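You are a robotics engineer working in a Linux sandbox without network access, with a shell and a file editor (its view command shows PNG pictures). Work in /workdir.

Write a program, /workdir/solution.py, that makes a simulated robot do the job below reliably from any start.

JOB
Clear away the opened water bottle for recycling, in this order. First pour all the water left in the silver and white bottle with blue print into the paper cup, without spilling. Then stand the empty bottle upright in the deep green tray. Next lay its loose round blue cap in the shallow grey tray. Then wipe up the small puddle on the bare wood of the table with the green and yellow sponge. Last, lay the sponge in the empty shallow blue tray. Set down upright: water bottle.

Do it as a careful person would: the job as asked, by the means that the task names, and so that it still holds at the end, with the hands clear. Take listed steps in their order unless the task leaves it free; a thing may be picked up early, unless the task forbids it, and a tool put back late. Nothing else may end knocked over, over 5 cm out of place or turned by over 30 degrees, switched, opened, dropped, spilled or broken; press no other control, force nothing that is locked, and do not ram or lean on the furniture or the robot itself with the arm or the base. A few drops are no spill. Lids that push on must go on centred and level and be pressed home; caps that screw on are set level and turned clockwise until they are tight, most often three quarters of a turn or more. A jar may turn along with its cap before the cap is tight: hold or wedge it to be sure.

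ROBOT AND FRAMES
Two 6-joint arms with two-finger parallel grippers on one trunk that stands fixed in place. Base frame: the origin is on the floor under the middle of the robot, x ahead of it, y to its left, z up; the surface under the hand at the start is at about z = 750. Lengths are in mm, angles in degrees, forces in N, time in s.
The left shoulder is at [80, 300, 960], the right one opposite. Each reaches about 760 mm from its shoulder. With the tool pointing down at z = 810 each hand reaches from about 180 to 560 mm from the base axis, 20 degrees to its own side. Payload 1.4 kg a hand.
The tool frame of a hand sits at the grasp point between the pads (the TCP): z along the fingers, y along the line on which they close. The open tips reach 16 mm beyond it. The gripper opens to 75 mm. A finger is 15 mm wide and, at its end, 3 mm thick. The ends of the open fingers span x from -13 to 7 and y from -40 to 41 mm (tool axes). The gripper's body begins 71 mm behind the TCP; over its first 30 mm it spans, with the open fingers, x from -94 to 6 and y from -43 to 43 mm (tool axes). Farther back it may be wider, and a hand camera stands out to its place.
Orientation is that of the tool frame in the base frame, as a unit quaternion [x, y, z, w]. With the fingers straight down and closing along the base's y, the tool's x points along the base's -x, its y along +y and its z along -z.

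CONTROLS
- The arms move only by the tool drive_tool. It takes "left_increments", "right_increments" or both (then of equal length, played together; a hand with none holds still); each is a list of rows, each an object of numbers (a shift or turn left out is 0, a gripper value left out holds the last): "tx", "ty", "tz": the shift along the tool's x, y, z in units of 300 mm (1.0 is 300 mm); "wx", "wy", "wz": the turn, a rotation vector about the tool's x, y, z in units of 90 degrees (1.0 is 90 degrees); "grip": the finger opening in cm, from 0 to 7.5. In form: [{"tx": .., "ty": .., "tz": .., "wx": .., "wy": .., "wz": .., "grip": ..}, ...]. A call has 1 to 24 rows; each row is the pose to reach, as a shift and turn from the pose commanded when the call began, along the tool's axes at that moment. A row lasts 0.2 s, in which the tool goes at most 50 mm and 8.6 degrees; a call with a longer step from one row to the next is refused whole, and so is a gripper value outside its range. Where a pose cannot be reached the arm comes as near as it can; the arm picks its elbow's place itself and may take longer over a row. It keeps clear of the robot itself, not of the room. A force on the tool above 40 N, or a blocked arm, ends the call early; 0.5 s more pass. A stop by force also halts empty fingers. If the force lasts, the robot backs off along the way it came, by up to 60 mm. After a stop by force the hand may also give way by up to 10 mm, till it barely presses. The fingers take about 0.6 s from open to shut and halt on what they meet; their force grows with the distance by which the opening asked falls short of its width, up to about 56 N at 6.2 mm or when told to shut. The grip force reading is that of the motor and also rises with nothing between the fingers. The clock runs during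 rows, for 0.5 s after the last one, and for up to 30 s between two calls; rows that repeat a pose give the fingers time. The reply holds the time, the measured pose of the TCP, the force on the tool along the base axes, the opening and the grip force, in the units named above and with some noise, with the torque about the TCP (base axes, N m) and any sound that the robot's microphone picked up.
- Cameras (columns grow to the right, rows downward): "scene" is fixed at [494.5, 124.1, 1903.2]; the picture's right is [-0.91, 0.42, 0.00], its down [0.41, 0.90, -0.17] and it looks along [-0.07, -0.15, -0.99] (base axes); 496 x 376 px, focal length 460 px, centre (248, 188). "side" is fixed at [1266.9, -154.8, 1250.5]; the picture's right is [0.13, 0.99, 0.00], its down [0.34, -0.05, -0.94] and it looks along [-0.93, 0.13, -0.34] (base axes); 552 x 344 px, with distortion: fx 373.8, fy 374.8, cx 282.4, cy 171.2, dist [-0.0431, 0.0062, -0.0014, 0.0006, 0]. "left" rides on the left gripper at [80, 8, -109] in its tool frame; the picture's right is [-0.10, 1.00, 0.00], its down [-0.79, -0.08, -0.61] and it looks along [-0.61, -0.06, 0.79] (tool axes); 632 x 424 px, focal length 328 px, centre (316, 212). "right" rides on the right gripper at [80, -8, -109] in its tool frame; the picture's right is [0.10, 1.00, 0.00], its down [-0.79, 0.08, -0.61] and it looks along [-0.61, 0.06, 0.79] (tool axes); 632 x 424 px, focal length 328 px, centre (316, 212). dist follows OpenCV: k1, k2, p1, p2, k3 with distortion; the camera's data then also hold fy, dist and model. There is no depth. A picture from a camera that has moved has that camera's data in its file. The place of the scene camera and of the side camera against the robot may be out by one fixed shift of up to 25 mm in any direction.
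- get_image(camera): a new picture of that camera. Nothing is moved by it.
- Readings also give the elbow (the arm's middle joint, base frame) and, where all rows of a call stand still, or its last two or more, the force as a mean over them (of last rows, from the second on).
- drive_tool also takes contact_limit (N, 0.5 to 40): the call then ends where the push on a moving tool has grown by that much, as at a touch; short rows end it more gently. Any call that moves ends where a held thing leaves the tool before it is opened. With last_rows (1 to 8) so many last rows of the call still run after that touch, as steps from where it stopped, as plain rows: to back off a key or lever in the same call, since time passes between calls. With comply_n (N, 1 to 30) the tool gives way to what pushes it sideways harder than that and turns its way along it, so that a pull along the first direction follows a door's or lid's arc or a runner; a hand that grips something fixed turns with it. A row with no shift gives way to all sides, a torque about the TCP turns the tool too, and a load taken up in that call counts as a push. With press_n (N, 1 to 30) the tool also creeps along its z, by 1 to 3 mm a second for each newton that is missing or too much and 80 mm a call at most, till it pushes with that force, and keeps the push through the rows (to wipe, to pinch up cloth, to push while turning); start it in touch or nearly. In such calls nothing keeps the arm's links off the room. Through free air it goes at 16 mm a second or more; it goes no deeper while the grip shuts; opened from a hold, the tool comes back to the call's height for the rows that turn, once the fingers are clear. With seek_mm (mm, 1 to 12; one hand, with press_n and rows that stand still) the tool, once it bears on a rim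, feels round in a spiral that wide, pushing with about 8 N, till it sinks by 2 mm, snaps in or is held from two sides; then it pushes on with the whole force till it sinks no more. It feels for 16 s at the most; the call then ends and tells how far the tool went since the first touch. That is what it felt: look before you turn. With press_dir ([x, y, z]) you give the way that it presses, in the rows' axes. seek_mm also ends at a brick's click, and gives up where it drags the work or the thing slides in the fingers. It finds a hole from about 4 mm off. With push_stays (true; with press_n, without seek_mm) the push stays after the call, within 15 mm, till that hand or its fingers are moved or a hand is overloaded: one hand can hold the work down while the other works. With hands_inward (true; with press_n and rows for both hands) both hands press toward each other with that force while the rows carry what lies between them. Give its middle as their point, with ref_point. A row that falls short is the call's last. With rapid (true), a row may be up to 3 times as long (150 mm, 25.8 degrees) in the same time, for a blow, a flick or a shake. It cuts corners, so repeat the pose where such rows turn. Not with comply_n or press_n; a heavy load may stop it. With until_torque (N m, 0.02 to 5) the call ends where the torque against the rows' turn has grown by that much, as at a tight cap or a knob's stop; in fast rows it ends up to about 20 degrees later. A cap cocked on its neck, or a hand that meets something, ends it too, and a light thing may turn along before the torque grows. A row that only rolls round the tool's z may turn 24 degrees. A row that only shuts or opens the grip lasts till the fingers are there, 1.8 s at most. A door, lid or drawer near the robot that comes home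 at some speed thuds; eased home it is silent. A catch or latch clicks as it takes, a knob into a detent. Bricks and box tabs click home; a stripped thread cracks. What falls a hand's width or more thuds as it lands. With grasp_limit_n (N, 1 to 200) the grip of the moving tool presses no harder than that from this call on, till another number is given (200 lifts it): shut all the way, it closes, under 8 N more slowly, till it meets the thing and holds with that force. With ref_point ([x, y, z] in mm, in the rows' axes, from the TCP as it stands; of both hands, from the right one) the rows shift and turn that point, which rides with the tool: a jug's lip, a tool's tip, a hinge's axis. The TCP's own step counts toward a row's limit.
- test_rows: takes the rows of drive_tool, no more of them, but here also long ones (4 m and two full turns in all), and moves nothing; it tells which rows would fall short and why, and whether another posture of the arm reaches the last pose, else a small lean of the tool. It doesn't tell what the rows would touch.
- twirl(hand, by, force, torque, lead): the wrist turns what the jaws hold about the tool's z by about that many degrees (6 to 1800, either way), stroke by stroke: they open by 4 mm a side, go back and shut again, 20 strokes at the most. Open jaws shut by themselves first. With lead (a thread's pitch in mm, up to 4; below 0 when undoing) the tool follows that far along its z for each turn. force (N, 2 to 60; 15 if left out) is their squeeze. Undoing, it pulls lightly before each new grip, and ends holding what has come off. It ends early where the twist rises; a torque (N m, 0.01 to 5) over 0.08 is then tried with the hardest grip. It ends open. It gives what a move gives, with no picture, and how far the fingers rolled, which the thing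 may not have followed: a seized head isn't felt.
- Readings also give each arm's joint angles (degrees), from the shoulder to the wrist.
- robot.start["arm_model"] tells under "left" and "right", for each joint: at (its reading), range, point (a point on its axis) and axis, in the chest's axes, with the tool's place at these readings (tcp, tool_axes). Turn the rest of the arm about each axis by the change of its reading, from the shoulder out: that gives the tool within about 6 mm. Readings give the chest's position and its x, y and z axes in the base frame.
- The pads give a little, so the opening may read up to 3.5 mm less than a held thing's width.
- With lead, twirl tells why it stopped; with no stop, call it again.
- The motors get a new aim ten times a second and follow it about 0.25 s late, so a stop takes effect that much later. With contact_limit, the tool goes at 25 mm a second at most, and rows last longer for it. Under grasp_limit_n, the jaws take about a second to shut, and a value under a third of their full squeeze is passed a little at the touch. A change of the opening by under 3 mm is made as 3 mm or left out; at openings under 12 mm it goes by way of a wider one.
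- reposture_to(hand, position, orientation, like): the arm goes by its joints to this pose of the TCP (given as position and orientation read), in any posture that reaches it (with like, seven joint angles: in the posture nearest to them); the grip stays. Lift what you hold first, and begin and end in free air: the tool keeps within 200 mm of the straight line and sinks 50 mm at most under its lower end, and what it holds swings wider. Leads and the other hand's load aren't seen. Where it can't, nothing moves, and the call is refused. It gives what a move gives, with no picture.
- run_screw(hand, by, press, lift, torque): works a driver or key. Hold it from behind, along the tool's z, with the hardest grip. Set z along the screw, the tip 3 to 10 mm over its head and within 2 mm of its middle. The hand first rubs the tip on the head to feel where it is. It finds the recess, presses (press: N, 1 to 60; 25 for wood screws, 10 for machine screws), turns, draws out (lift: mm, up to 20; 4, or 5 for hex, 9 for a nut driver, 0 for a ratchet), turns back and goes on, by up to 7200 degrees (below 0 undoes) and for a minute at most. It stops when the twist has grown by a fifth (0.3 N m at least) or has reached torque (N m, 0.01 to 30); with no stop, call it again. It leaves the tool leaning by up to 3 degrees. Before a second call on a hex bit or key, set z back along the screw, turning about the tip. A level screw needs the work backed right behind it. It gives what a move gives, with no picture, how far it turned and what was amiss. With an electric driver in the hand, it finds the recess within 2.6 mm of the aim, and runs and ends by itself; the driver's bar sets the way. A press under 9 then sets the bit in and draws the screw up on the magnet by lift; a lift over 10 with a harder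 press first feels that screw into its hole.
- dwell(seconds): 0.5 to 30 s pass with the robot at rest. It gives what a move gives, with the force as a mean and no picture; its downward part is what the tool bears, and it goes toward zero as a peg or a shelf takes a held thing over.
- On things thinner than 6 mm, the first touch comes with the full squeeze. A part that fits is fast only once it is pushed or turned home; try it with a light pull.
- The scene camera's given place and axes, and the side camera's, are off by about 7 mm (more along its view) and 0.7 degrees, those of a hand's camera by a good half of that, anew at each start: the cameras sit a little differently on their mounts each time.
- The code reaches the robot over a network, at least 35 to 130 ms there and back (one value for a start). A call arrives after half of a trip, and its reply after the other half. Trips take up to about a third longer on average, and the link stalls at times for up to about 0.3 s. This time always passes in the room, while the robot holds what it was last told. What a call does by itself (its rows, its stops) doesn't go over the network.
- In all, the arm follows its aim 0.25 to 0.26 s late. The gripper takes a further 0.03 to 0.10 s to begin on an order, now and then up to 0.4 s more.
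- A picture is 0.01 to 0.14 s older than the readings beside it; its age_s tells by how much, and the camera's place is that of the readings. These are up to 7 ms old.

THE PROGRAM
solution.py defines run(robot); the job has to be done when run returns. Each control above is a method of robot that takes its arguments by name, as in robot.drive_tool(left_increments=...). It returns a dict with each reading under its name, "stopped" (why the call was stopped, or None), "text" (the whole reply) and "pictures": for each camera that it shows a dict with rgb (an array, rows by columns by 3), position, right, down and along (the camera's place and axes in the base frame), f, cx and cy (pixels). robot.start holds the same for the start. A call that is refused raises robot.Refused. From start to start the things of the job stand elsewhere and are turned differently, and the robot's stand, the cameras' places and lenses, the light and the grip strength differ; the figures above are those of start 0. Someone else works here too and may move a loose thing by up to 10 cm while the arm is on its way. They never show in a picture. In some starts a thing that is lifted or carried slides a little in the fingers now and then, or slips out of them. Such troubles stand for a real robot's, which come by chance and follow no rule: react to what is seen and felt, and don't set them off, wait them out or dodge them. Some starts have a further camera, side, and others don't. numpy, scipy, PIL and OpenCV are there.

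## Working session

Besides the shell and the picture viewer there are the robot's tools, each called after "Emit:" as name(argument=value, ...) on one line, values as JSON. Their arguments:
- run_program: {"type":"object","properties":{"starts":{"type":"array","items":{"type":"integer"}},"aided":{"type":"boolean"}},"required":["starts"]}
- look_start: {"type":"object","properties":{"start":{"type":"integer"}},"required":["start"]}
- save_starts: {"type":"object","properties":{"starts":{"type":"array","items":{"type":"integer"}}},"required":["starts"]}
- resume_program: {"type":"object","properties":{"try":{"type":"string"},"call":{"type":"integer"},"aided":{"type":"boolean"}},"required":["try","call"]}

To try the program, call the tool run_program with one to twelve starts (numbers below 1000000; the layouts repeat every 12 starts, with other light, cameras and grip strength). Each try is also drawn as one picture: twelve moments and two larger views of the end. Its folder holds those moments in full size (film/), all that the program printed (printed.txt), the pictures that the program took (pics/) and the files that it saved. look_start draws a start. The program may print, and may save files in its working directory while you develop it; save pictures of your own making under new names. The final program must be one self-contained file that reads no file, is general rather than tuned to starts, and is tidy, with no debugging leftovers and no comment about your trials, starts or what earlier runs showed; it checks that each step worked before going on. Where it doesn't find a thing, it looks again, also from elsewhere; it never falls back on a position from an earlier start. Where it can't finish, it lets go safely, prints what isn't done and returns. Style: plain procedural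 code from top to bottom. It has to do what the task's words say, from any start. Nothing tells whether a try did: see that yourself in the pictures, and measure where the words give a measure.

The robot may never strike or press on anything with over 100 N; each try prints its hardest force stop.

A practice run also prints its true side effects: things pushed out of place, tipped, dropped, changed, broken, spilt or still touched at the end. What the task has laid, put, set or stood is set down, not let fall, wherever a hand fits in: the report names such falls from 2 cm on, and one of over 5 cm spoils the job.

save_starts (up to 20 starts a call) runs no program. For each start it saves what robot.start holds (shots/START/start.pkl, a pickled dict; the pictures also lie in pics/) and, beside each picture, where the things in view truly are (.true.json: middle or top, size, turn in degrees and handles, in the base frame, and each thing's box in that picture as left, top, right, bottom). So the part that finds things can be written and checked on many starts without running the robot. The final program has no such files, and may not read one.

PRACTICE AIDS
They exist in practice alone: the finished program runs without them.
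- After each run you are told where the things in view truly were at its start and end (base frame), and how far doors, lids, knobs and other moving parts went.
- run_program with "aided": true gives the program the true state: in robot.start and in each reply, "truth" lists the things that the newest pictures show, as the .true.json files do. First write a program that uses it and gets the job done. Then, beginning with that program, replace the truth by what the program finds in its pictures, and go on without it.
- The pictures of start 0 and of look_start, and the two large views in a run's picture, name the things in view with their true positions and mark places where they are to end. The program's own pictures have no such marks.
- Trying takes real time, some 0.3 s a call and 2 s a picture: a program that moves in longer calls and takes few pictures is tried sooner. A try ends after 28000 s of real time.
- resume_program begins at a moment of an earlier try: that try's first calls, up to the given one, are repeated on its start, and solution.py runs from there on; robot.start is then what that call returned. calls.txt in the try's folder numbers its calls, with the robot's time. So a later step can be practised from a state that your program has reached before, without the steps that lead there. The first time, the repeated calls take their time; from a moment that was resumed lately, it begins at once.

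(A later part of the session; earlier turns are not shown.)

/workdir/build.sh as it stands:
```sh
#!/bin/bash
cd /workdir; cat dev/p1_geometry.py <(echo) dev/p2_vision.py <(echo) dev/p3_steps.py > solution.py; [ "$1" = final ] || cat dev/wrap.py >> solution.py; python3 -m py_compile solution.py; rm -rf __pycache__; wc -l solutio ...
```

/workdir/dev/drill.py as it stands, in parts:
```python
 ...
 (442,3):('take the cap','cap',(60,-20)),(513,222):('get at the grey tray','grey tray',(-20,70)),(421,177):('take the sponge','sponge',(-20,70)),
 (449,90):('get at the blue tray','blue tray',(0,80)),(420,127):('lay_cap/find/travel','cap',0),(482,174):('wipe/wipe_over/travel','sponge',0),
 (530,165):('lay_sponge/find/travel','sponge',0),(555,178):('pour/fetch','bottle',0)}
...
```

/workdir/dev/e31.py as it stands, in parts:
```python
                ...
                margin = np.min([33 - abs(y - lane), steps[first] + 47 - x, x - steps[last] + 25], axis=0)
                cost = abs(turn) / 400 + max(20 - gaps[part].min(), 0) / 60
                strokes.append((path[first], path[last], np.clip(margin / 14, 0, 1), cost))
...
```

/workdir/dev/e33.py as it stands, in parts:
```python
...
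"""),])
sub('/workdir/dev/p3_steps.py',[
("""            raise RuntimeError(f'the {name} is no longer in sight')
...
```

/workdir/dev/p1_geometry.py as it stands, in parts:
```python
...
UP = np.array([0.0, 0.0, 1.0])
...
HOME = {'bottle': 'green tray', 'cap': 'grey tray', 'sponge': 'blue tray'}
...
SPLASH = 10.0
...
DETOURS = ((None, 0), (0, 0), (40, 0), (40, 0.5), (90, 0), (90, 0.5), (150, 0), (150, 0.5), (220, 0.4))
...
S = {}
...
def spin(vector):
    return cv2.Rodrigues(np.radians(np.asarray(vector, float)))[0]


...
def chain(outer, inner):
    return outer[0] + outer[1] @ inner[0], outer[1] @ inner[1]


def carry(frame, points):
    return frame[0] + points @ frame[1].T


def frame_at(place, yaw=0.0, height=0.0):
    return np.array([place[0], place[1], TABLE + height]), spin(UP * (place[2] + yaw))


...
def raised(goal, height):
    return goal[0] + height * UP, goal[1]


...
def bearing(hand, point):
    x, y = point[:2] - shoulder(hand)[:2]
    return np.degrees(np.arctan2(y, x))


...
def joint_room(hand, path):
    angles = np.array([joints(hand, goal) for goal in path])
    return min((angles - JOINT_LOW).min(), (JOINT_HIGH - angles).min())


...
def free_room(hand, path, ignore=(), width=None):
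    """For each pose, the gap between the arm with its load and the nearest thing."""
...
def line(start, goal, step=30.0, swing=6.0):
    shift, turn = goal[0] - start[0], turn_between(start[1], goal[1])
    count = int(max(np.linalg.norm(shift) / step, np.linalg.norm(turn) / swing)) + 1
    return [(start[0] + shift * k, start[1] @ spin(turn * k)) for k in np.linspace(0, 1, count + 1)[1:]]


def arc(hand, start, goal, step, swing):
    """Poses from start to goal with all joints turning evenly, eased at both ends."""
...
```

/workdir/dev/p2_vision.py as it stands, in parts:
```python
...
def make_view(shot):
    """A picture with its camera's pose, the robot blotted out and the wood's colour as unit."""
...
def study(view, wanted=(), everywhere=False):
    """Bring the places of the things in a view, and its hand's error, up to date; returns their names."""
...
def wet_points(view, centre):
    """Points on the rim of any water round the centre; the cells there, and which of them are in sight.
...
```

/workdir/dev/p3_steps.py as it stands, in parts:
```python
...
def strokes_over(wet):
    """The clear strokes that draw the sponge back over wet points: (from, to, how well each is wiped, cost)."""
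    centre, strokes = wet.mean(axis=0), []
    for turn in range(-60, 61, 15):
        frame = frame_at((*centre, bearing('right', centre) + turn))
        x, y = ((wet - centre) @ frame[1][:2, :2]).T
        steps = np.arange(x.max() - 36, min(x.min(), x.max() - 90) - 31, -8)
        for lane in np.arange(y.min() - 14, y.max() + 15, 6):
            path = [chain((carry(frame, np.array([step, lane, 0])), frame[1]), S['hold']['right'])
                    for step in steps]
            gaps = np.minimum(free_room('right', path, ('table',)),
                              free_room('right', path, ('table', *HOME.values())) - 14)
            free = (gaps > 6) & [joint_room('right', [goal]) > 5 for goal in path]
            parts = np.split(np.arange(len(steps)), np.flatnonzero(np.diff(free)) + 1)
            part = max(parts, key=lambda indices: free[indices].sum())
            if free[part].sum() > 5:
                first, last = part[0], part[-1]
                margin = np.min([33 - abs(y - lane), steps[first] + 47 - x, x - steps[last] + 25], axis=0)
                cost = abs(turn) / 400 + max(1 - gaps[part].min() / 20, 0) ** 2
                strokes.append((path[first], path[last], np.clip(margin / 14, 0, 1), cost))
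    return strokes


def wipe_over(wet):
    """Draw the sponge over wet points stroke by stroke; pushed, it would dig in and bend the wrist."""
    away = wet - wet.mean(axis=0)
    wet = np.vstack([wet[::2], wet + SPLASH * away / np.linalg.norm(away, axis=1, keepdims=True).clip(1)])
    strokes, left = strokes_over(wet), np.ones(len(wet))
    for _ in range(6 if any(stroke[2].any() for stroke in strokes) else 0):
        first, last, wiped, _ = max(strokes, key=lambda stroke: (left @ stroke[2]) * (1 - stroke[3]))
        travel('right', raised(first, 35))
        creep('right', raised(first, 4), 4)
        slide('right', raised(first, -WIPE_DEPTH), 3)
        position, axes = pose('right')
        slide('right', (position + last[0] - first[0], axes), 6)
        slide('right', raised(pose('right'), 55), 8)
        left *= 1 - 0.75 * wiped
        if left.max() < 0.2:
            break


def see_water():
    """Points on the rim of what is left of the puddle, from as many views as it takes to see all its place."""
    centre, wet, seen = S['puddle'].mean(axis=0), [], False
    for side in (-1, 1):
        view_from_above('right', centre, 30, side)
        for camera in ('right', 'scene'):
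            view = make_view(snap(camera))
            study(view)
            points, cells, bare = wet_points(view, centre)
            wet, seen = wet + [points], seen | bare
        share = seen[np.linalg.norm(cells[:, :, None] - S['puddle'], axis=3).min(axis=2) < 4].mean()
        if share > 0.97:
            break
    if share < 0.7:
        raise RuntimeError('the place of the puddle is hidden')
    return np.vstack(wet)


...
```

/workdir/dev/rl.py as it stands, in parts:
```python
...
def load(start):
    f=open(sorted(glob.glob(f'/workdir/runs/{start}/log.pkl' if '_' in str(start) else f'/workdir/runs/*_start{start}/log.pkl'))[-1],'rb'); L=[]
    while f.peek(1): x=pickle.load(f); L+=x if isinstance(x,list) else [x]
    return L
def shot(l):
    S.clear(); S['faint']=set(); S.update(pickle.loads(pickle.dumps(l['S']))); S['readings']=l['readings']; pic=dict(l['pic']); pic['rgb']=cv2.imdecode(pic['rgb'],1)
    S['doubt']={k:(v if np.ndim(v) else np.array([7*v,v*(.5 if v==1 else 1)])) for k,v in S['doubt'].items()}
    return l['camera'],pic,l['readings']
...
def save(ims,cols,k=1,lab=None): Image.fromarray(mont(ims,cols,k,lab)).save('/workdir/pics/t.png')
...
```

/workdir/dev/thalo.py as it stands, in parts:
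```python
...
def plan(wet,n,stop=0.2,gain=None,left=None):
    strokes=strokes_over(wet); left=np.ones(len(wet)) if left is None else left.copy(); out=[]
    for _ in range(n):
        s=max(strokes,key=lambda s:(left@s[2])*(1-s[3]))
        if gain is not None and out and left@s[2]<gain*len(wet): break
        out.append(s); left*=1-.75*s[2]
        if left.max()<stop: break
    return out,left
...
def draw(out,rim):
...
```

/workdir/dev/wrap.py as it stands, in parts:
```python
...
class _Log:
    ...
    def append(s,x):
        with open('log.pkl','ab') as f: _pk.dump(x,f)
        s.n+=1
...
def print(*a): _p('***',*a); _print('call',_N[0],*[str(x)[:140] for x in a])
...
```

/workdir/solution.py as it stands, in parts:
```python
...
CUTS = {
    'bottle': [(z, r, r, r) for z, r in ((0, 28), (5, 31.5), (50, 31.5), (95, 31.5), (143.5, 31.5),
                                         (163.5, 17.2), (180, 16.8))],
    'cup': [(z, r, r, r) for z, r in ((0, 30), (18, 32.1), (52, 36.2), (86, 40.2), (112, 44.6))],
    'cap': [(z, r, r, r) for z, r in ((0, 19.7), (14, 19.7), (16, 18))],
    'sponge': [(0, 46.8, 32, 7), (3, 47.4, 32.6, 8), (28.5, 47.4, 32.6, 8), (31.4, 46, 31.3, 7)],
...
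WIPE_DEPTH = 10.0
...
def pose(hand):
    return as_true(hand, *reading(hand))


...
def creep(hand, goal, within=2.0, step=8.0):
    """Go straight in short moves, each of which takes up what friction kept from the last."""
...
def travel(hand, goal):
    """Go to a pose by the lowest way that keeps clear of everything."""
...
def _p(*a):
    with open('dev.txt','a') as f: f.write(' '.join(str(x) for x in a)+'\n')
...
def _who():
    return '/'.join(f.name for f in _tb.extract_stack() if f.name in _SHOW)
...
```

```bash
cd /workdir; grep -n "wipe\|wet\|traygap\|truth\|\*\*\*" runs/028_start902/dev.txt | grep -v "creep\|fetch" | sed 's/ F \[.*//; s/wipe\/wipe_over/wo/' | cut -c1-150 | head -150
```

```text
11:  wet scene 261 0.87 [ 507.5 -130.1] [74. 68.]
12:  wet scene 261 0.87 [ 507.5 -130.1] [74. 68.]
194:  look 64 wipe scene  -> cup,cap,grey  
195: go 203 wipe/see_water/travel right 10 t 278.5 at [ 495.1 -293.2  916.4] err [1.4 2.6 7.2] 0.9
196:  look 65 wipe/see_water right  -> cup  d [ 1.  -0.9  3.5] tilt [-0.2  2.2  1.7]
197:  wet right 391 0.84 [ 500.7 -115. ] [76. 82.]
198:  look 66 wipe/see_water scene  -> cup,cap,grey ,blue  
199:  wet scene 288 0.88 [ 504.3 -128.7] [80. 68.]
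200: go 206 wo/travel right 9 t 285.7 at [ 519.9 -136.1  821.5] err [ 2.2 -2.4  4.8] 0.6
206: go 212 wo right 5 t 291.4 at [ 520.3 -132.4  780.5] err [2.6 1.2 8.7] 0.8
207:    traygap [23. 25.] heading 7
208: go 213 wo right 15 t 295.1 at [ 450.5 -136.4  781.5] err [17.7  6.2  1. ] 3.9
209:    traygap [25. 26.] heading 8
210: go 214 wo right 7 t 297.1 at [ 431.1 -145.2  816.2] err [-19.4  -8.8 -20.3] 5.6
211:    traygap [34. 52.] heading 6
212:    truth [540.0, -250.0, 756.0] model [ 549.2 -240.6    0.1]
213: go 216 wo/travel right 8 t 299.5 at [ 520.3 -123.4  831.9] err [ 3.2  6.7 15.2] 1.9
220: go 223 wo right 6 t 306.6 at [ 521.1 -129.6  780.2] err [4.  0.6 8.5] 1.1
221:    traygap [20. 20.] heading -7
222: go 224 wo right 16 t 310.6 at [ 443.7 -114.4  782.1] err [17.6  1.3  1.9] 3.6
223:    traygap [38. 47.] heading -7
224: go 225 wo right 7 t 312.6 at [ 422.9 -122.1  816.9] err [-20.8  -7.7 -20.2] 5.8
225:    traygap [50. 60.] heading -10
226:    truth [540.0, -250.0, 756.0] model [ 549.2 -240.6    0.1]
227: go 227 wo/travel right 10 t 315.3 at [ 465.7 -108.2  824.1] err [-0.8  3.   7.4] 0.6
233: go 233 wo right 5 t 321.0 at [ 469.  -110.   779.2] err [2.5 1.2 7.5] 0.6
234:    traygap [51. 52.] heading 37
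235: go 234 wo right 8 t 323.2 at [ 446.3 -130.2  780.7] err [15.8  8.5  1.5] 3.5
236:    traygap [55. 52.] heading 37
237: go 235 wo right 7 t 325.3 at [ 427.8 -139.6  817.8] err [-18.5  -9.3 -18. ] 5.0
238:    traygap [57. 73.] heading 38
239:    truth [540.0, -250.0, 756.0] model [ 549.2 -240.6    0.1]
240: go 237 wo/travel right 5 t 327.0 at [ 523.5 -128.9  828. ] err [ 3.1  2.3 11.2] 1.7
247: go 244 wo right 5 t 333.6 at [ 522.6 -130.1  779.8] err [2.2 1.1 8.1] 0.8
248:    traygap [14. 15.] heading 22
249: go 245 wo right 15 t 337.2 at [ 457.8 -154.9  780.9] err [17.   7.6  1. ] 3.3
250:    traygap [19. 14.] heading 22
251: go 246 wo right 7 t 339.2 at [ 437.2 -162.9  816. ] err [-20.6  -8.  -19.9] 5.5
252:    traygap [26. 49.] heading 22
253:    truth [540.0, -250.0, 756.0] model [ 549.2 -240.6    0.1]
254: go 248 wo/travel right 8 t 341.6 at [ 524.7 -138.9  830.9] err [ 6.3  0.7 14.2] 1.4
261: go 255 wo right 6 t 348.6 at [ 521.7 -138.   780.3] err [3.3 1.6 8.6] 1.1
262:    traygap [18. 20.] heading 7
263: go 256 wo right 15 t 352.2 at [ 449.7 -143.   781.7] err [15.4  5.2  1.4] 3.5
264:    traygap [18. 21.] heading 8
265: go 257 wo right 7 t 354.3 at [ 430.1 -151.   816.5] err [-19.6  -7.9 -20.2] 5.5
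266:    traygap [32. 49.] heading 5
267:    truth [540.0, -250.0, 756.0] model [ 549.2 -240.6    0.1]
268: go 259 wo/travel right 18 t 358.7 at [461.  -99.7 824.9] err [-2.   1.3  8.1] 0.6
274: go 265 wo right 5 t 364.4 at [464.3 -99.9 778.7] err [1.3 1.1 6.9] 0.4
275:    traygap [45. 45.] heading 67
276: go 266 wo right 14 t 367.8 at [ 446.9 -161.8  778.7] err [14.2 11.6  0. ] 3.8
277:    traygap [32. 43.] heading 66
278: go 267 wo right 7 t 369.9 at [ 432.1 -172.3  817.6] err [-14.8 -10.5 -16.1] 4.6
279:    traygap [54. 50.] heading 68
280:    truth [540.0, -250.0, 756.0] model [ 549.2 -240.6    0.1]
281:  load 67 wipe/check_load sponge True 0.49 [-1.5 -0.6  3.9] [0.5 1.7 0.8]
282: go 270 wipe/see_water/travel right 11 t 374.2 at [ 494.8 -293.9  918.5] err [1.1 1.9 9.3] 1.4
283:  look 68 wipe/see_water right  -> cup  d [-0.  -0.7  1.4] tilt [-0.3  2.1  1.7]
284:  wet right 105 0.83 [521.9 -89.8] [36. 26.]
285:  look 69 wipe/see_water scene  -> cup,cap,grey ,blue  
286:  wet scene 0 0.89
287: go 273 wo/travel right 10 t 380.1 at [ 508.5 -119.4  820.1] err [ 4.6 -4.4  3.1] 0.9
293: go 279 wo right 5 t 385.8 at [ 505.9 -114.1  779.9] err [1.9 0.9 7.9] 0.3
294:    traygap [25. 25.] heading 39
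295: go 280 wo right 11 t 388.6 at [ 473.6 -141.3  781.2] err [17.1 13.5  1.3] 4.5
296:    traygap [29. 30.] heading 39
297: go 281 wo right 7 t 390.7 at [ 452.2 -151.4  815.5] err [-21.4 -10.1 -20.7] 6.0
298:    traygap [45. 49.] heading 41
299:    truth [540.0, -250.0, 756.0] model [ 549.3 -240.7   -0. ]
300: go 283 wo/travel right 4 t 392.2 at [ 518.5 -116.3  827.2] err [ 4.5 -1.8 10.2] 1.4
307: go 290 wo right 5 t 398.7 at [ 517.4 -113.2  781. ] err [3.4 1.3 9. ] 0.9
308:    traygap [25. 24.] heading 38
309: go 291 wo right 13 t 401.9 at [ 476.1 -148.3  781.8] err [14.3 10.7  0.9] 3.7
310:    traygap [25. 24.] heading 38
311: go 292 wo right 7 t 404.0 at [ 457.2 -157.3  816.6] err [-18.9  -9.1 -20.2] 5.5
312:    traygap [40. 48.] heading 40
313:    truth [540.0, -250.0, 756.0] model [ 549.3 -240.7   -0. ]
314: go 294 wo/travel right 7 t 406.1 at [ 489.5 -106.9  826.5] err [ 5.4 -2.9  9.5] 1.4
321: go 301 wo right 5 t 412.6 at [ 485.7 -102.9  780.1] err [1.5 1.1 8.1] 0.8
322:    traygap [35. 34.] heading 68
323: go 302 wo right 13 t 415.8 at [ 470.7 -155.2  779.2] err [10.3 15.1 -0.9] 3.6
324:    traygap [ 7. 19.] heading 69
325: go 303 wo right 7 t 418.0 at [ 454.9 -167.1  815.8] err [-15.8 -11.9 -18.4] 5.0
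326:    traygap [33. 38.] heading 72
327:    truth [540.0, -250.0, 756.0] model [ 549.3 -240.7   -0. ]
328:*** wipe: no clear way for the right hand
331:  look 71 wipe scene  -> cup,cap 
332: go 308 wipe/see_water/travel right 11 t 424.1 at [ 495.  -294.   919.3] err [ 1.3  1.8 10.1] 1.5
333:  look 72 wipe/see_water right  -> cup  d [-0.7  0.5  0.6] tilt [-0.4  2.   1.7]
334:  wet right 17 0.85 [511.1 -83.9] [10. 14.]
335:  look 73 wipe/see_water scene  -> cup,cap,grey ,blue  
336:  wet scene 0 0.89
337: go 311 wo/travel right 9 t 431.1 at [ 521.1 -134.1  821.3] err [ 3.8 -2.2  4.6] 0.2
343: go 317 wo right 6 t 437.1 at [ 520.7 -130.2  781.3] err [3.3 1.8 9.6] 1.0
344:    traygap [26. 27.] heading 6
345: go 318 wo right 14 t 440.5 at [ 461.  -132.5  783.4] err [19.9  6.   2.1] 4.1
346:    traygap [29. 25.] heading 7
347: go 319 wo right 7 t 442.5 at [ 436.5 -142.2  814.6] err [-24.5  -9.7 -23.7] 7.0
348:    traygap [32. 56.] heading 4
349:    truth [540.0, -250.0, 756.0] model [ 549.3 -240.7   -0. ]
350: go 321 wo/travel right 8 t 444.9 at [ 522.3 -131.8  830.6] err [ 4.4  6.1 13.9] 1.6
357: go 328 wo right 6 t 451.6 at [ 521.5 -136.5  781.5] err [3.6 1.4 9.8] 1.0
358:    traygap [19. 22.] heading 6
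359: go 329 wo right 14 t 455.1 at [ 462.1 -142.2  783.3] err [20.2  2.7  1.9] 4.3
360:    traygap [19. 19.] heading 7
361: go 330 wo right 7 t 457.1 at [ 439.1 -151.9  815. ] err [-23.   -9.7 -23.3] 6.8
362:    traygap [25. 51.] heading 4
363:    truth [540.0, -250.0, 756.0] model [ 549.3 -240.7   -0. ]
364: go 332 wo/travel right 14 t 460.9 at [475.5 -98.5 825.5] err [1.3 3.3 8.8] 1.3
370: go 338 wo right 5 t 466.6 at [476.2 -99.6 780.4] err [1.9 2.2 8.7] 0.9
371:    traygap [41. 40.] heading 65
372: go 339 wo right 14 t 470.0 at [ 457.8 -161.   780. ] err [14.1 11.7 -0.4] 3.6
373:    traygap [21. 33.] heading 65
374: go 340 wo right 7 t 472.0 at [ 439.2 -174.   816.4] err [-18.6 -13.  -18.6] 5.5
375:    traygap [49. 45.] heading 68
376:    truth [540.0, -250.0, 756.0] model [ 549.3 -240.7   -0. ]
377: go 342 wo/travel right 14 t 475.6 at [ 522.9 -133.1  831.1] err [ 6.6 -1.5 14.4] 1.7
384: go 349 wo right 6 t 482.7 at [ 519.7 -129.7  781.3] err [3.3 1.9 9.6] 1.2
385:    traygap [16. 16.] heading 21
386: go 350 wo right 14 t 486.1 at [ 462.5 -150.7  782.9] err [17.5  7.7  1.6] 3.9
387:    traygap [23. 16.] heading 21
388: go 351 wo right 7 t 488.1 at [ 439.9 -159.8  815.9] err [-22.6  -9.1 -22. ] 6.3
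389:    traygap [27. 53.] heading 21
390:    truth [540.0, -250.0, 756.0] model [ 549.3 -240.7   -0. ]
391: go 353 wo/travel right 10 t 491.0 at [ 483.2 -104.1  826.2] err [3.5 0.1 9.5] 1.0
398: go 360 wo right 5 t 497.5 at [ 481.2 -102.9  779.9] err [1.5 1.4 8.2] 0.6
399:    traygap [36. 36.] heading 65
400: go 361 wo right 14 t 500.9 at [ 462.2 -161.1  779.4] err [13.5 14.9 -0.5] 4.1
401:    traygap [17. 27.] heading 65
402: go 362 wo right 7 t 502.9 at [ 444.6 -173.   814.6] err [-17.6 -11.9 -19.8] 5.3
403:    traygap [43. 42.] heading 68
404:    truth [540.0, -250.0, 756.0] model [ 549.3 -240.7   -0. ]
405: go 364 wo/travel right 18 t 507.3 at [ 524.4 -145.   831.6] err [ 5.8 -1.1 14.8] 1.2
412: go 371 wo right 6 t 514.0 at [ 522.2 -143.1  780.9] err [3.6 0.8 9.2] 1.2
413:    traygap [14. 17.] heading 6
414: go 372 wo right 14 t 517.4 at [ 462.1 -145.8  783.2] err [19.5  5.7  2.3] 4.1
415:    traygap [15. 13.] heading 7
416: go 373 wo right 7 t 519.5 at [ 437.4 -154.6  814.6] err [-24.7  -8.9 -23.6] 7.0
417:    traygap [24. 50.] heading 4
418:    truth [540.0, -250.0, 756.0] model [ 549.3 -240.7   -0. ]
419:  load 74 wipe/check_load sponge True 0.43 [-2.7 -0.5  5.9] [-0.1 -0.  -0. ]
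420: go 376 wipe/see_water/travel right 12 t 523.7 at [ 495.9 -293.   917.5] err [2.2 2.8 8.3] 1.1
421:  look 75 wipe/see_water right  -> cup  d [-0.2  0.3  1. ] tilt [-0.6  1.9  1.7]
422:  wet right 0 0.83
423:  look 76 wipe/see_water scene  -> cup,cap,grey ,blue  
424:  wet scene 0 0.89
463:*** All done.
```

```bash
cd /workdir; for s in 905 907; do echo == $s; grep "traygap\|truth\| wet" runs/028_start$s/dev.txt | cut -c1-110 | paste -sd' ' | sed 's/  */ /g; s/traygap//g; s/model \[[^]]*\]/\n/g'; done
```

```text
== 905
 wet scene 202 0.95 [ 550.1 -150.1] [72. 64.] wet scene 202 0.95 [ 550.1 -150.1] [72. 64.] wet right 332 0.82 [ 543.8 -140.2] [84. 74.] wet scene 283 0.93 [ 550. -153.7] [82. 80.]  [35. 34.] heading 16  [35. 33.] heading 16  [41. 56.] heading 16 truth [600.0, -264.0, 756.0] 
  [18. 18.] heading -28  [68. 80.] heading -29  [80. 80.] heading -32 truth [600.0, -264.0, 756.0] 
  [51. 51.] heading 16  [49. 50.] heading 17  [53. 66.] heading 17 truth [600.0, -264.0, 756.0] 
  [19. 18.] heading -27  [68. 80.] heading -27  [79. 80.] heading -30 truth [600.0, -264.0, 756.0] 
  [43. 43.] heading 46  [13. 19.] heading 44  [40. 42.] heading 47 truth [600.0, -264.0, 756.0] 
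  [61. 59.] heading 76  [ 5. 22.] heading 75  [30. 40.] heading 80 truth [600.0, -264.0, 756.0] 
 wet right 0 0.82 wet scene 0 0.93
== 907
 wet scene 244 1.0 [ 510.9 -117.3] [70. 82.] wet scene 244 1.0 [ 510.9 -117.3] [70. 82.] wet right 305 0.85 [ 505.7 -109. ] [72. 86.] wet scene 302 1.0 [ 509.7 -118.8] [72. 86.]  [51. 50.] heading 23  [52. 47.] heading 23  [51. 71.] heading 23 truth [540.0, -250.0, 756.0] 
  [20. 21.] heading 9  [22. 21.] heading 10  [30. 52.] heading 8 truth [540.0, -250.0, 756.0] 
  [58. 56.] heading 24  [60. 55.] heading 24  [59. 77.] heading 24 truth [540.0, -250.0, 756.0] 
  [14. 16.] heading 9  [15. 17.] heading 9  [26. 48.] heading 7 truth [540.0, -250.0, 756.0] 
  [56. 56.] heading 24  [58. 53.] heading 24  [57. 76.] heading 24 truth [540.0, -250.0, 756.0] 
  [15. 16.] heading 9  [17. 17.] heading 9  [26. 49.] heading 7 truth [540.0, -250.0, 756.0] 
 wet right 0 0.82 wet scene 0 1.0
```

```bash
cd /workdir; cat > dev/thalo5.py <<'EOF'
import sys
args=sys.argv[1:]; sys.argv=sys.argv[:1]
exec(open('/workdir/dev/thalo.py').read().split("ims=[];lab=[]")[0])
def strokes(wet,pad,quad,side):
    centre, out = wet.mean(axis=0), []
    for turn in range(-60, 61, 15):
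        frame = frame_at((*centre, bearing('right', centre) + turn))
        x, y = ((wet - centre) @ frame[1][:2, :2]).T
        steps = np.arange(x.max() - 26-pad, min(x.min(), x.max() - 70-2*pad) - 41+pad, -8)
        for lane in np.arange(y.min() - 24+pad, y.max() + 25-pad, 6):
            path = [chain((carry(frame, np.array([step, lane, 0])), frame[1]), S['hold']['right']) for step in steps]
            gaps = np.minimum(free_room('right', path, ('table',))-side*abs(turn)/5, free_room('right', path, ('table', *HOME.values())) - 14)
            free = (gaps > 6) & [joint_room('right', [goal]) > 5 for goal in path]
            parts = np.split(np.arange(len(steps)), np.flatnonzero(np.diff(free)) + 1)
            part = max(parts, key=lambda indices: free[indices].sum())
            if free[part].sum() > 5:
                first, last = part[0], part[-1]
                margin = np.min([33 - abs(y - lane), steps[first] + 47 - x, x - steps[last] + 25], axis=0)
                g=gaps[part].min()
                cost = abs(turn) / 400 + (max(1-g/20,0)**2 if quad else max(20 - g, 0) / 60)
                out.append((path[first], path[last], np.clip(margin / 14, 0, 1), cost,turn))
    return out
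def greedy(st,left,n,usereach):
    left=left.copy(); out=[]; reach=np.max([s[2] for s in st],axis=0) if usereach else 1
    for _ in range(n):
        s=max(st,key=lambda s:(left@s[2])*(1-s[3])); out.append(s); left*=1-.75*s[2]
        if (left*reach).max()<.2: break
    return out
ims=[];lab=[]
for stn in args:
    L=load(stn); ii=[i for i,l in enumerate(L) if 'see_water' in l['who']]
    pts=[]
    for i in ii[:2]:
        sh=shot(L[i]); v=make_view(sh); study(v); pts.append(wet_points(v,S['puddle'].mean(axis=0))[0])
    wet=np.vstack([S['puddle']]+pts); c=wet.mean(axis=0); u=(wet-c)/np.linalg.norm(wet-c,axis=1,keepdims=True).clip(1)
    ring=wet+10*u; right=(S['puddle']+12*u[:len(S['puddle'])])[u[:len(S['puddle']),1]<-.8]
    both=np.vstack([wet[::2],ring]); full=np.vstack([wet,ring]); n=len(wet)
    sf=strokes(full,10,0,1)
    V=[('v1',greedy(strokes(wet,0,0,0),np.ones(n),4,0)),('v2',greedy(strokes(both,10,1,0),np.ones(len(both)),6,0)),
       ('w.3',greedy(sf,np.r_[np.ones(n),np.full(n,.3)],6,1)),('w.5',greedy(sf,np.r_[np.ones(n),np.full(n,.5)],6,1))]
    for name,out in V:
        m=np.sort(margin(out,wet),0)
        tg=[free_room('right',line(s[0],s[1],8),('table','cup','bottle')).min()-abs(s[4])/5 for s in out]
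        cup=[free_room('right',line(s[0],s[1],8),('table',*HOME.values())).min() for s in out]
        print(stn[4:],'%-4s'%name,len(out),'best<5: %.2f'%(m[-1]<5).mean(),'2nd<5: %.2f'%(m[-2]<5).mean(),'right %3.0f'%margin(out,right).max(0).min(),'tray %3.0f'%min(tg),'cup %3.0f'%min(cup),[s[4] for s in out])
        ims.append(draw(out,wet)); lab.append(stn[-3:]+' '+name)
if len(args)<3: save(ims,4,1.1,lab)
EOF
./py dev/thalo5.py 020_start600 020_start601 020_start603 020_start604 020_start605 > /tmp/a.txt & ./py dev/thalo5.py 020_start606 020_start607 020_start608 020_start609 020_start610 020_start611 > /tmp/b.txt & ./py dev/thalo5.py 028_start902 018_start506; wait; cat /tmp/a.txt /tmp/b.txt
```

```text
start902 v1   4 best<5: 0.01 2nd<5: 0.15 right  -1 tray   4 cup  26 [-15, -30, 15, 15]
start902 v2   6 best<5: 0.04 2nd<5: 0.07 right   5 tray  11 cup  31 [-15, -30, 15, 0, -15, 45]
start902 w.3  6 best<5: 0.00 2nd<5: 0.03 right  -0 tray   7 cup  24 [-15, -30, 45, 0, 15, 45]
start902 w.5  6 best<5: 0.00 2nd<5: 0.09 right  10 tray   7 cup  24 [-15, -30, 45, 0, 0, 15]
start506 v1   4 best<5: 0.03 2nd<5: 0.05 right  -1 tray  16 cup  28 [-15, 30, 0, 30]
start506 v2   6 best<5: 0.01 2nd<5: 0.09 right   5 tray  10 cup  26 [-15, 45, 0, 15, 45, -15]
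start506 w.3  6 best<5: 0.01 2nd<5: 0.09 right  10 tray   6 cup  26 [-15, 45, 0, 15, 45, 0]
start506 w.5  6 best<5: 0.01 2nd<5: 0.09 right  10 tray   6 cup  26 [-15, 45, 0, 15, 45, 0]
start600 v1   4 best<5: 0.00 2nd<5: 0.00 right  -2 tray  24 cup  70 [15, 0, 0, 0]
start600 v2   6 best<5: 0.00 2nd<5: 0.00 right   4 tray  19 cup  64 [15, 0, 0, 0, 0, 0]
start600 w.3  5 best<5: 0.00 2nd<5: 0.00 right   4 tray  19 cup  64 [15, 0, 0, 0, 0]
start600 w.5  6 best<5: 0.00 2nd<5: 0.00 right   4 tray  19 cup  64 [15, 0, 0, 0, 0, 0]
start601 v1   4 best<5: 0.00 2nd<5: 0.00 right   4 tray  37 cup  77 [15, 0, 0, 0]
start601 v2   6 best<5: 0.00 2nd<5: 0.00 right   9 tray  18 cup  68 [15, 0, 0, 15, 15, 15]
start601 w.3  4 best<5: 0.00 2nd<5: 0.00 right   4 tray  37 cup  73 [15, 0, 0, 0]
start601 w.5  6 best<5: 0.00 2nd<5: 0.00 right  10 tray  32 cup  68 [15, 0, 0, 0, 0, 0]
start603 v1   4 best<5: 0.00 2nd<5: 0.01 right  -3 tray  17 cup  44 [30, 0, 0, 0]
start603 v2   6 best<5: 0.00 2nd<5: 0.00 right   3 tray  12 cup  34 [30, 0, 0, 0, -15, 0]
start603 w.3  6 best<5: 0.00 2nd<5: 0.00 right   8 tray   7 cup  39 [15, 0, 0, 0, 0, 0]
start603 w.5  6 best<5: 0.00 2nd<5: 0.00 right  14 tray   6 cup  39 [15, 0, 0, 0, 0, 15]
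start604 v1   4 best<5: 0.00 2nd<5: 0.00 right   9 tray  32 cup  29 [0, 0, -45, 60]
start604 v2   6 best<5: 0.00 2nd<5: 0.00 right  16 tray  27 cup  31 [0, -15, 60, 60, 60, 60]
start604 w.3  5 best<5: 0.00 2nd<5: 0.00 right  19 tray  29 cup  30 [0, 0, 0, 60, 60]
start604 w.5  6 best<5: 0.00 2nd<5: 0.00 right  18 tray  28 cup  30 [0, 0, 0, 60, 60, 60]
start605 v1   4 best<5: 0.00 2nd<5: 0.07 right  -1 tray  18 cup  26 [0, -30, 0, 15]
start605 v2   6 best<5: 0.00 2nd<5: 0.09 right  12 tray  -2 cup  31 [0, -15, -45, 60, 15, 0]
start605 w.3  6 best<5: 0.00 2nd<5: 0.00 right  11 tray  20 cup  24 [0, -30, 0, 0, 15, 0]
start605 w.5  6 best<5: 0.00 2nd<5: 0.00 right  11 tray  20 cup  24 [0, -30, 0, 0, 15, 0]
start606 v1   4 best<5: 0.00 2nd<5: 0.00 right  -2 tray  89 cup  83 [15, 0, 0, 0]
start606 v2   6 best<5: 0.00 2nd<5: 0.00 right  10 tray  64 cup  78 [30, 15, 0, 0, 0, 0]
start606 w.3  6 best<5: 0.00 2nd<5: 0.00 right   9 tray  58 cup  78 [30, 0, 0, 0, 0, 15]
start606 w.5  6 best<5: 0.00 2nd<5: 0.00 right   9 tray  58 cup  78 [30, 0, 0, 15, 0, 0]
start607 v1   4 best<5: 0.00 2nd<5: 0.03 right  -3 tray  16 cup  44 [-30, 0, -15, 0]
start607 v2   6 best<5: 0.00 2nd<5: 0.00 right   3 tray  13 cup  31 [-15, 0, -15, 0, -15, -15]
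start607 w.3  5 best<5: 0.00 2nd<5: 0.00 right   9 tray   6 cup  37 [-15, 0, -15, 0, 0]
start607 w.5  6 best<5: 0.00 2nd<5: 0.00 right   4 tray  10 cup  37 [-15, 0, -15, 0, 0, 0]
start608 v1   4 best<5: 0.00 2nd<5: 0.04 right  -6 tray   4 cup  24 [-15, 15, -15, 15]
start608 v2   6 best<5: 0.01 2nd<5: 0.19 right  -1 tray   9 cup  24 [-15, -30, 15, -15, 0, -15]
start608 w.3  6 best<5: 0.00 2nd<5: 0.02 right  -1 tray   6 cup  25 [-15, 15, -15, 15, -15, 15]
start608 w.5  6 best<5: 0.00 2nd<5: 0.02 right  -1 tray   6 cup  24 [-15, 15, -15, 0, -15, 15]
start609 v1   4 best<5: 0.00 2nd<5: 0.02 right  10 tray   0 cup  26 [0, 30, 60, 45]
start609 v2   6 best<5: 0.00 2nd<5: 0.00 right  10 tray  -3 cup  30 [0, -45, 60, 60, 60, 60]
start609 w.3  6 best<5: 0.00 2nd<5: 0.01 right   2 tray   7 cup  26 [0, 30, -30, 60, 60, 60]
start609 w.5  6 best<5: 0.00 2nd<5: 0.00 right   7 tray   7 cup  28 [0, 60, 60, -45, 60, 60]
start610 v1   4 best<5: 0.00 2nd<5: 0.01 right   1 tray  12 cup  37 [15, -15, 0, -15]
start610 v2   6 best<5: 0.00 2nd<5: 0.00 right   7 tray   6 cup  31 [15, -15, 0, -15, 0, -15]
start610 w.3  6 best<5: 0.00 2nd<5: 0.00 right   4 tray   9 cup  31 [0, -15, 15, 0, 0, 0]
start610 w.5  6 best<5: 0.00 2nd<5: 0.00 right   7 tray   6 cup  31 [0, -15, 15, 0, 0, -15]
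start611 v1   4 best<5: 0.00 2nd<5: 0.00 right   1 tray  20 cup  68 [30, 0, 0, 0]
start611 v2   6 best<5: 0.00 2nd<5: 0.00 right   7 tray  23 cup  64 [30, 0, 0, 0, 0, 0]
start611 w.3  6 best<5: 0.00 2nd<5: 0.00 right   7 tray  20 cup  64 [30, 0, 0, 0, 0, 0]
start611 w.5  6 best<5: 0.00 2nd<5: 0.00 right   7 tray  20 cup  64 [30, 0, 0, 0, 0, 0]
```

View /workdir/pics/t.png

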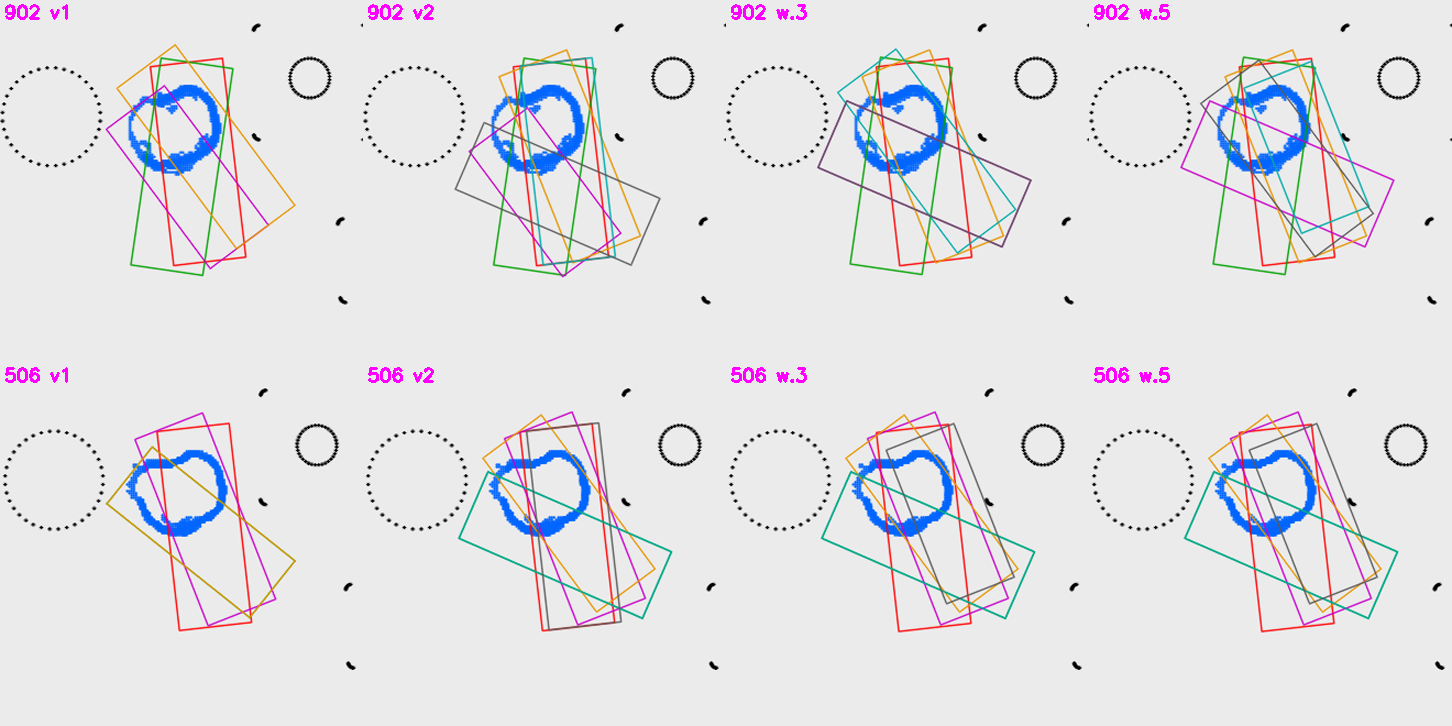

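```bash
cd /workdir; cat > dev/tway.py <<'EOF'
import sys
sys.argv=sys.argv[:1]
exec(open('/workdir/dev/thalo.py').read().split("ims=[];lab=[]")[0])
L=load('028_start902')
sh=shot(L[68]); v=make_view(sh); study(v); p=wet_points(v,S['puddle'].mean(axis=0))[0]
shot(L[69])
away=p-p.mean(0); wet=np.vstack([p[::2],p+SPLASH*away/np.linalg.norm(away,axis=1,keepdims=True).clip(1)])
out,_=plan(wet,6)
for s in out: print(s[0][0],s[1][0],np.degrees(np.arctan2(*s[0][1][1::-1,2])))
hand='right'
for a,b in zip(out,out[1:]):
    start=(a[1][0]+[-3,0,43],a[1][1]); goal=raised(b[0],35)
    ends=free_room(hand,[start,goal]); print('ends',ends,'joint room',joint_room(hand,[start]),joint_room(hand,[goal]))
    for rise,pull in DETOURS:
        stops=[start,goal]
        if rise is not None:
            top=max(start[0][2],goal[0][2])+rise
            stops[1:1]=[(p+(top-p[2])*(UP-pull*spin(UP*bearing(hand,p))[:,0]),r) for p,r in (start,goal) if top-p[2]>5]
        if stops[1:-1] and joint_room(hand,stops[1:-1])<-2: print('   ',rise,pull,'joints',joint_room(hand,stops[1:-1])); continue
        path=[w for a_,b_ in zip(stops,stops[1:]) for w in arc(hand,a_,b_,30,6)]
        pts=np.array([p for p,_ in path]); wanted=np.min([g+.25*np.linalg.norm(pts-e[0],axis=1) for g,e in zip(ends,(start,goal))],axis=0)
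        fr=free_room(hand,path); print('   ',rise,pull,'spare %.0f'%(fr-np.minimum(wanted,35)).min(),'min free %.0f'%fr.min())
EOF
./py dev/tway.py
```

```text
[ 504. -115.  782.] [ 454.6 -155.7  782. ] 38.79892513938467
[ 514.  -114.5  782. ] [ 458.4 -160.3  782. ] 38.79892513938467
[ 484.1 -104.   782. ] [ 458.9 -171.5  782. ] 68.79892513938466
[ 521.  -117.9  782. ] [ 448.2 -151.   782. ] 23.79892513938466
[ 484.1 -104.   782. ] [ 458.9 -171.5  782. ] 68.79892513938466
[ 524.  -114.1  782. ] [ 462.2 -164.9  782. ] 38.79892513938467
ends [42.  18.2] joint room 52.93525335042112 72.82062982248598
    None 0 spare -0 min free 18
    0 0 spare -3 min free 17
    40 0 spare -19 min free 11
    40 0.5 spare -12 min free 18
    90 0 spare -22 min free 13
    90 0.5 spare -12 min free 17
    150 0 spare -22 min free 12
    150 0.5 spare -14 min free 16
    220 0.4 spare -18 min free 15
ends [42.  20.7] joint room 53.59897183449955 63.95435618915518
    None 0 spare -0 min free 21
    0 0 spare -3 min free 20
    40 0 spare -19 min free 14
    40 0.5 spare -7 min free 21
    90 0 spare -22 min free 13
    90 0.5 spare -7 min free 21
    150 0 spare -28 min free 7
    150 0.5 spare -8 min free 21
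    220 0.4 spare -14 min free 19
ends [38.9 32.6] joint room 60.806066801809976 73.23715938828788
    None 0 spare -9 min free 26
    0 0 spare -4 min free 31
    40 0 spare -9 min free 26
    40 0.5 spare -6 min free 29
    90 0 spare -8 min free 27
    90 0.5 spare -7 min free 28
    150 0 spare -7 min free 28
    150 0.5 spare -7 min free 28
    220 0.4 spare -8 min free 27
ends [40.4 20.7] joint room 50.41556466034959 63.95435618915518
    None 0 spare -0 min free 21
    0 0 spare -3 min free 20
    40 0 spare -19 min free 14
    40 0.5 spare -7 min free 21
    90 0 spare -22 min free 13
    90 0.5 spare -7 min free 21
    150 0 spare -28 min free 7
    150 0.5 spare -8 min free 21
    220 0.4 spare -14 min free 19
ends [38.9 20.4] joint room 60.806066801809976 73.36642466672164
    None 0 spare -6 min free 20
    0 0 spare -3 min free 20
    40 0 spare -19 min free 13
    40 0.5 spare -15 min free 18
    90 0 spare -20 min free 15
    90 0.5 spare -13 min free 17
    150 0 spare -19 min free 16
    150 0.5 spare -16 min free 17
    220 0.4 spare -18 min free 16
```

```bash
cd /workdir; python3 - <<'EOF'
p='/workdir/dev/p3_steps.py'; s=open(p).read()
def rep(a,b):
    global s
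    assert s.count(a)==1,a
    s=s.replace(a,b)
rep('''    """The clear strokes that draw the sponge back over wet points: (from, to, how well each is wiped, cost)."""
''','''    """The clear strokes that draw the sponge back over wet points: (from, to, how well each is wiped, cost).

    The soft arm strays from the lane in a sideways stroke, which therefore needs more room.
    """
''')
rep("gaps = np.minimum(free_room('right', path, ('table',)),\n","gaps = np.minimum(free_room('right', path, ('table',)) - 3 - abs(turn) / 6,\n")
rep("max(1 - gaps[part].min() / 20, 0) ** 2","max(20 - gaps[part].min(), 0) / 60")
i=s.index("def wipe_over(wet):"); j=s.index("def see_water():")
s=s[:i]+'''def wipe_over(wet):
    """Draw the sponge over wet points and round them; pushed, it would dig in and bend the wrist."""
    away = wet - wet.mean(axis=0)
    splashes = wet + SPLASH * away / np.linalg.norm(away, axis=1, keepdims=True).clip(1)
    strokes, left = strokes_over(np.vstack([wet, splashes])), np.repeat([1.0, 0.4], len(wet))
    reach = np.max([np.zeros(len(left))] + [stroke[2] for stroke in strokes], axis=0)
    for _ in range(6):
        if (left * reach).max() < 0.2:
            break
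        first, last, wiped, _ = max(strokes, key=lambda stroke: (left @ stroke[2]) * (1 - stroke[3]))
        travel('right', raised(last, 35))
        slide('right', raised(first, 35))
        creep('right', raised(first, 4), 4)
        slide('right', raised(first, -WIPE_DEPTH), 3)
        position, axes = pose('right')
        slide('right', (position + last[0] - first[0], axes), 6)
        slide('right', raised(pose('right'), 55), 8)
        left *= 1 - 0.75 * wiped


'''+s[j:]
open(p,'w').write(s)
EOF
./build.sh; cat >> solution.py <<'EOF'
_sl=slide
def slide(hand,goal,step=12.0):
    _sl(hand,goal,step)
    if _who()=='wipe/wipe_over':
        others=[n for n in CUTS if n!='grey tray']
        _p('    traygap',np.round(free_room('right',[pose('right'),goal],('table',*others))),'cup',np.round(free_room('right',[pose('right')],('table',*HOME.values()))),'h',round(float(np.degrees(np.arctan2(*pose('right')[1][1::-1,2])))),'\n' if step==8 else '', 'END' if step==8 else '')
EOF
python3 -m py_compile solution.py; rm -rf __pycache__
```

```text
1529 solution.py
```

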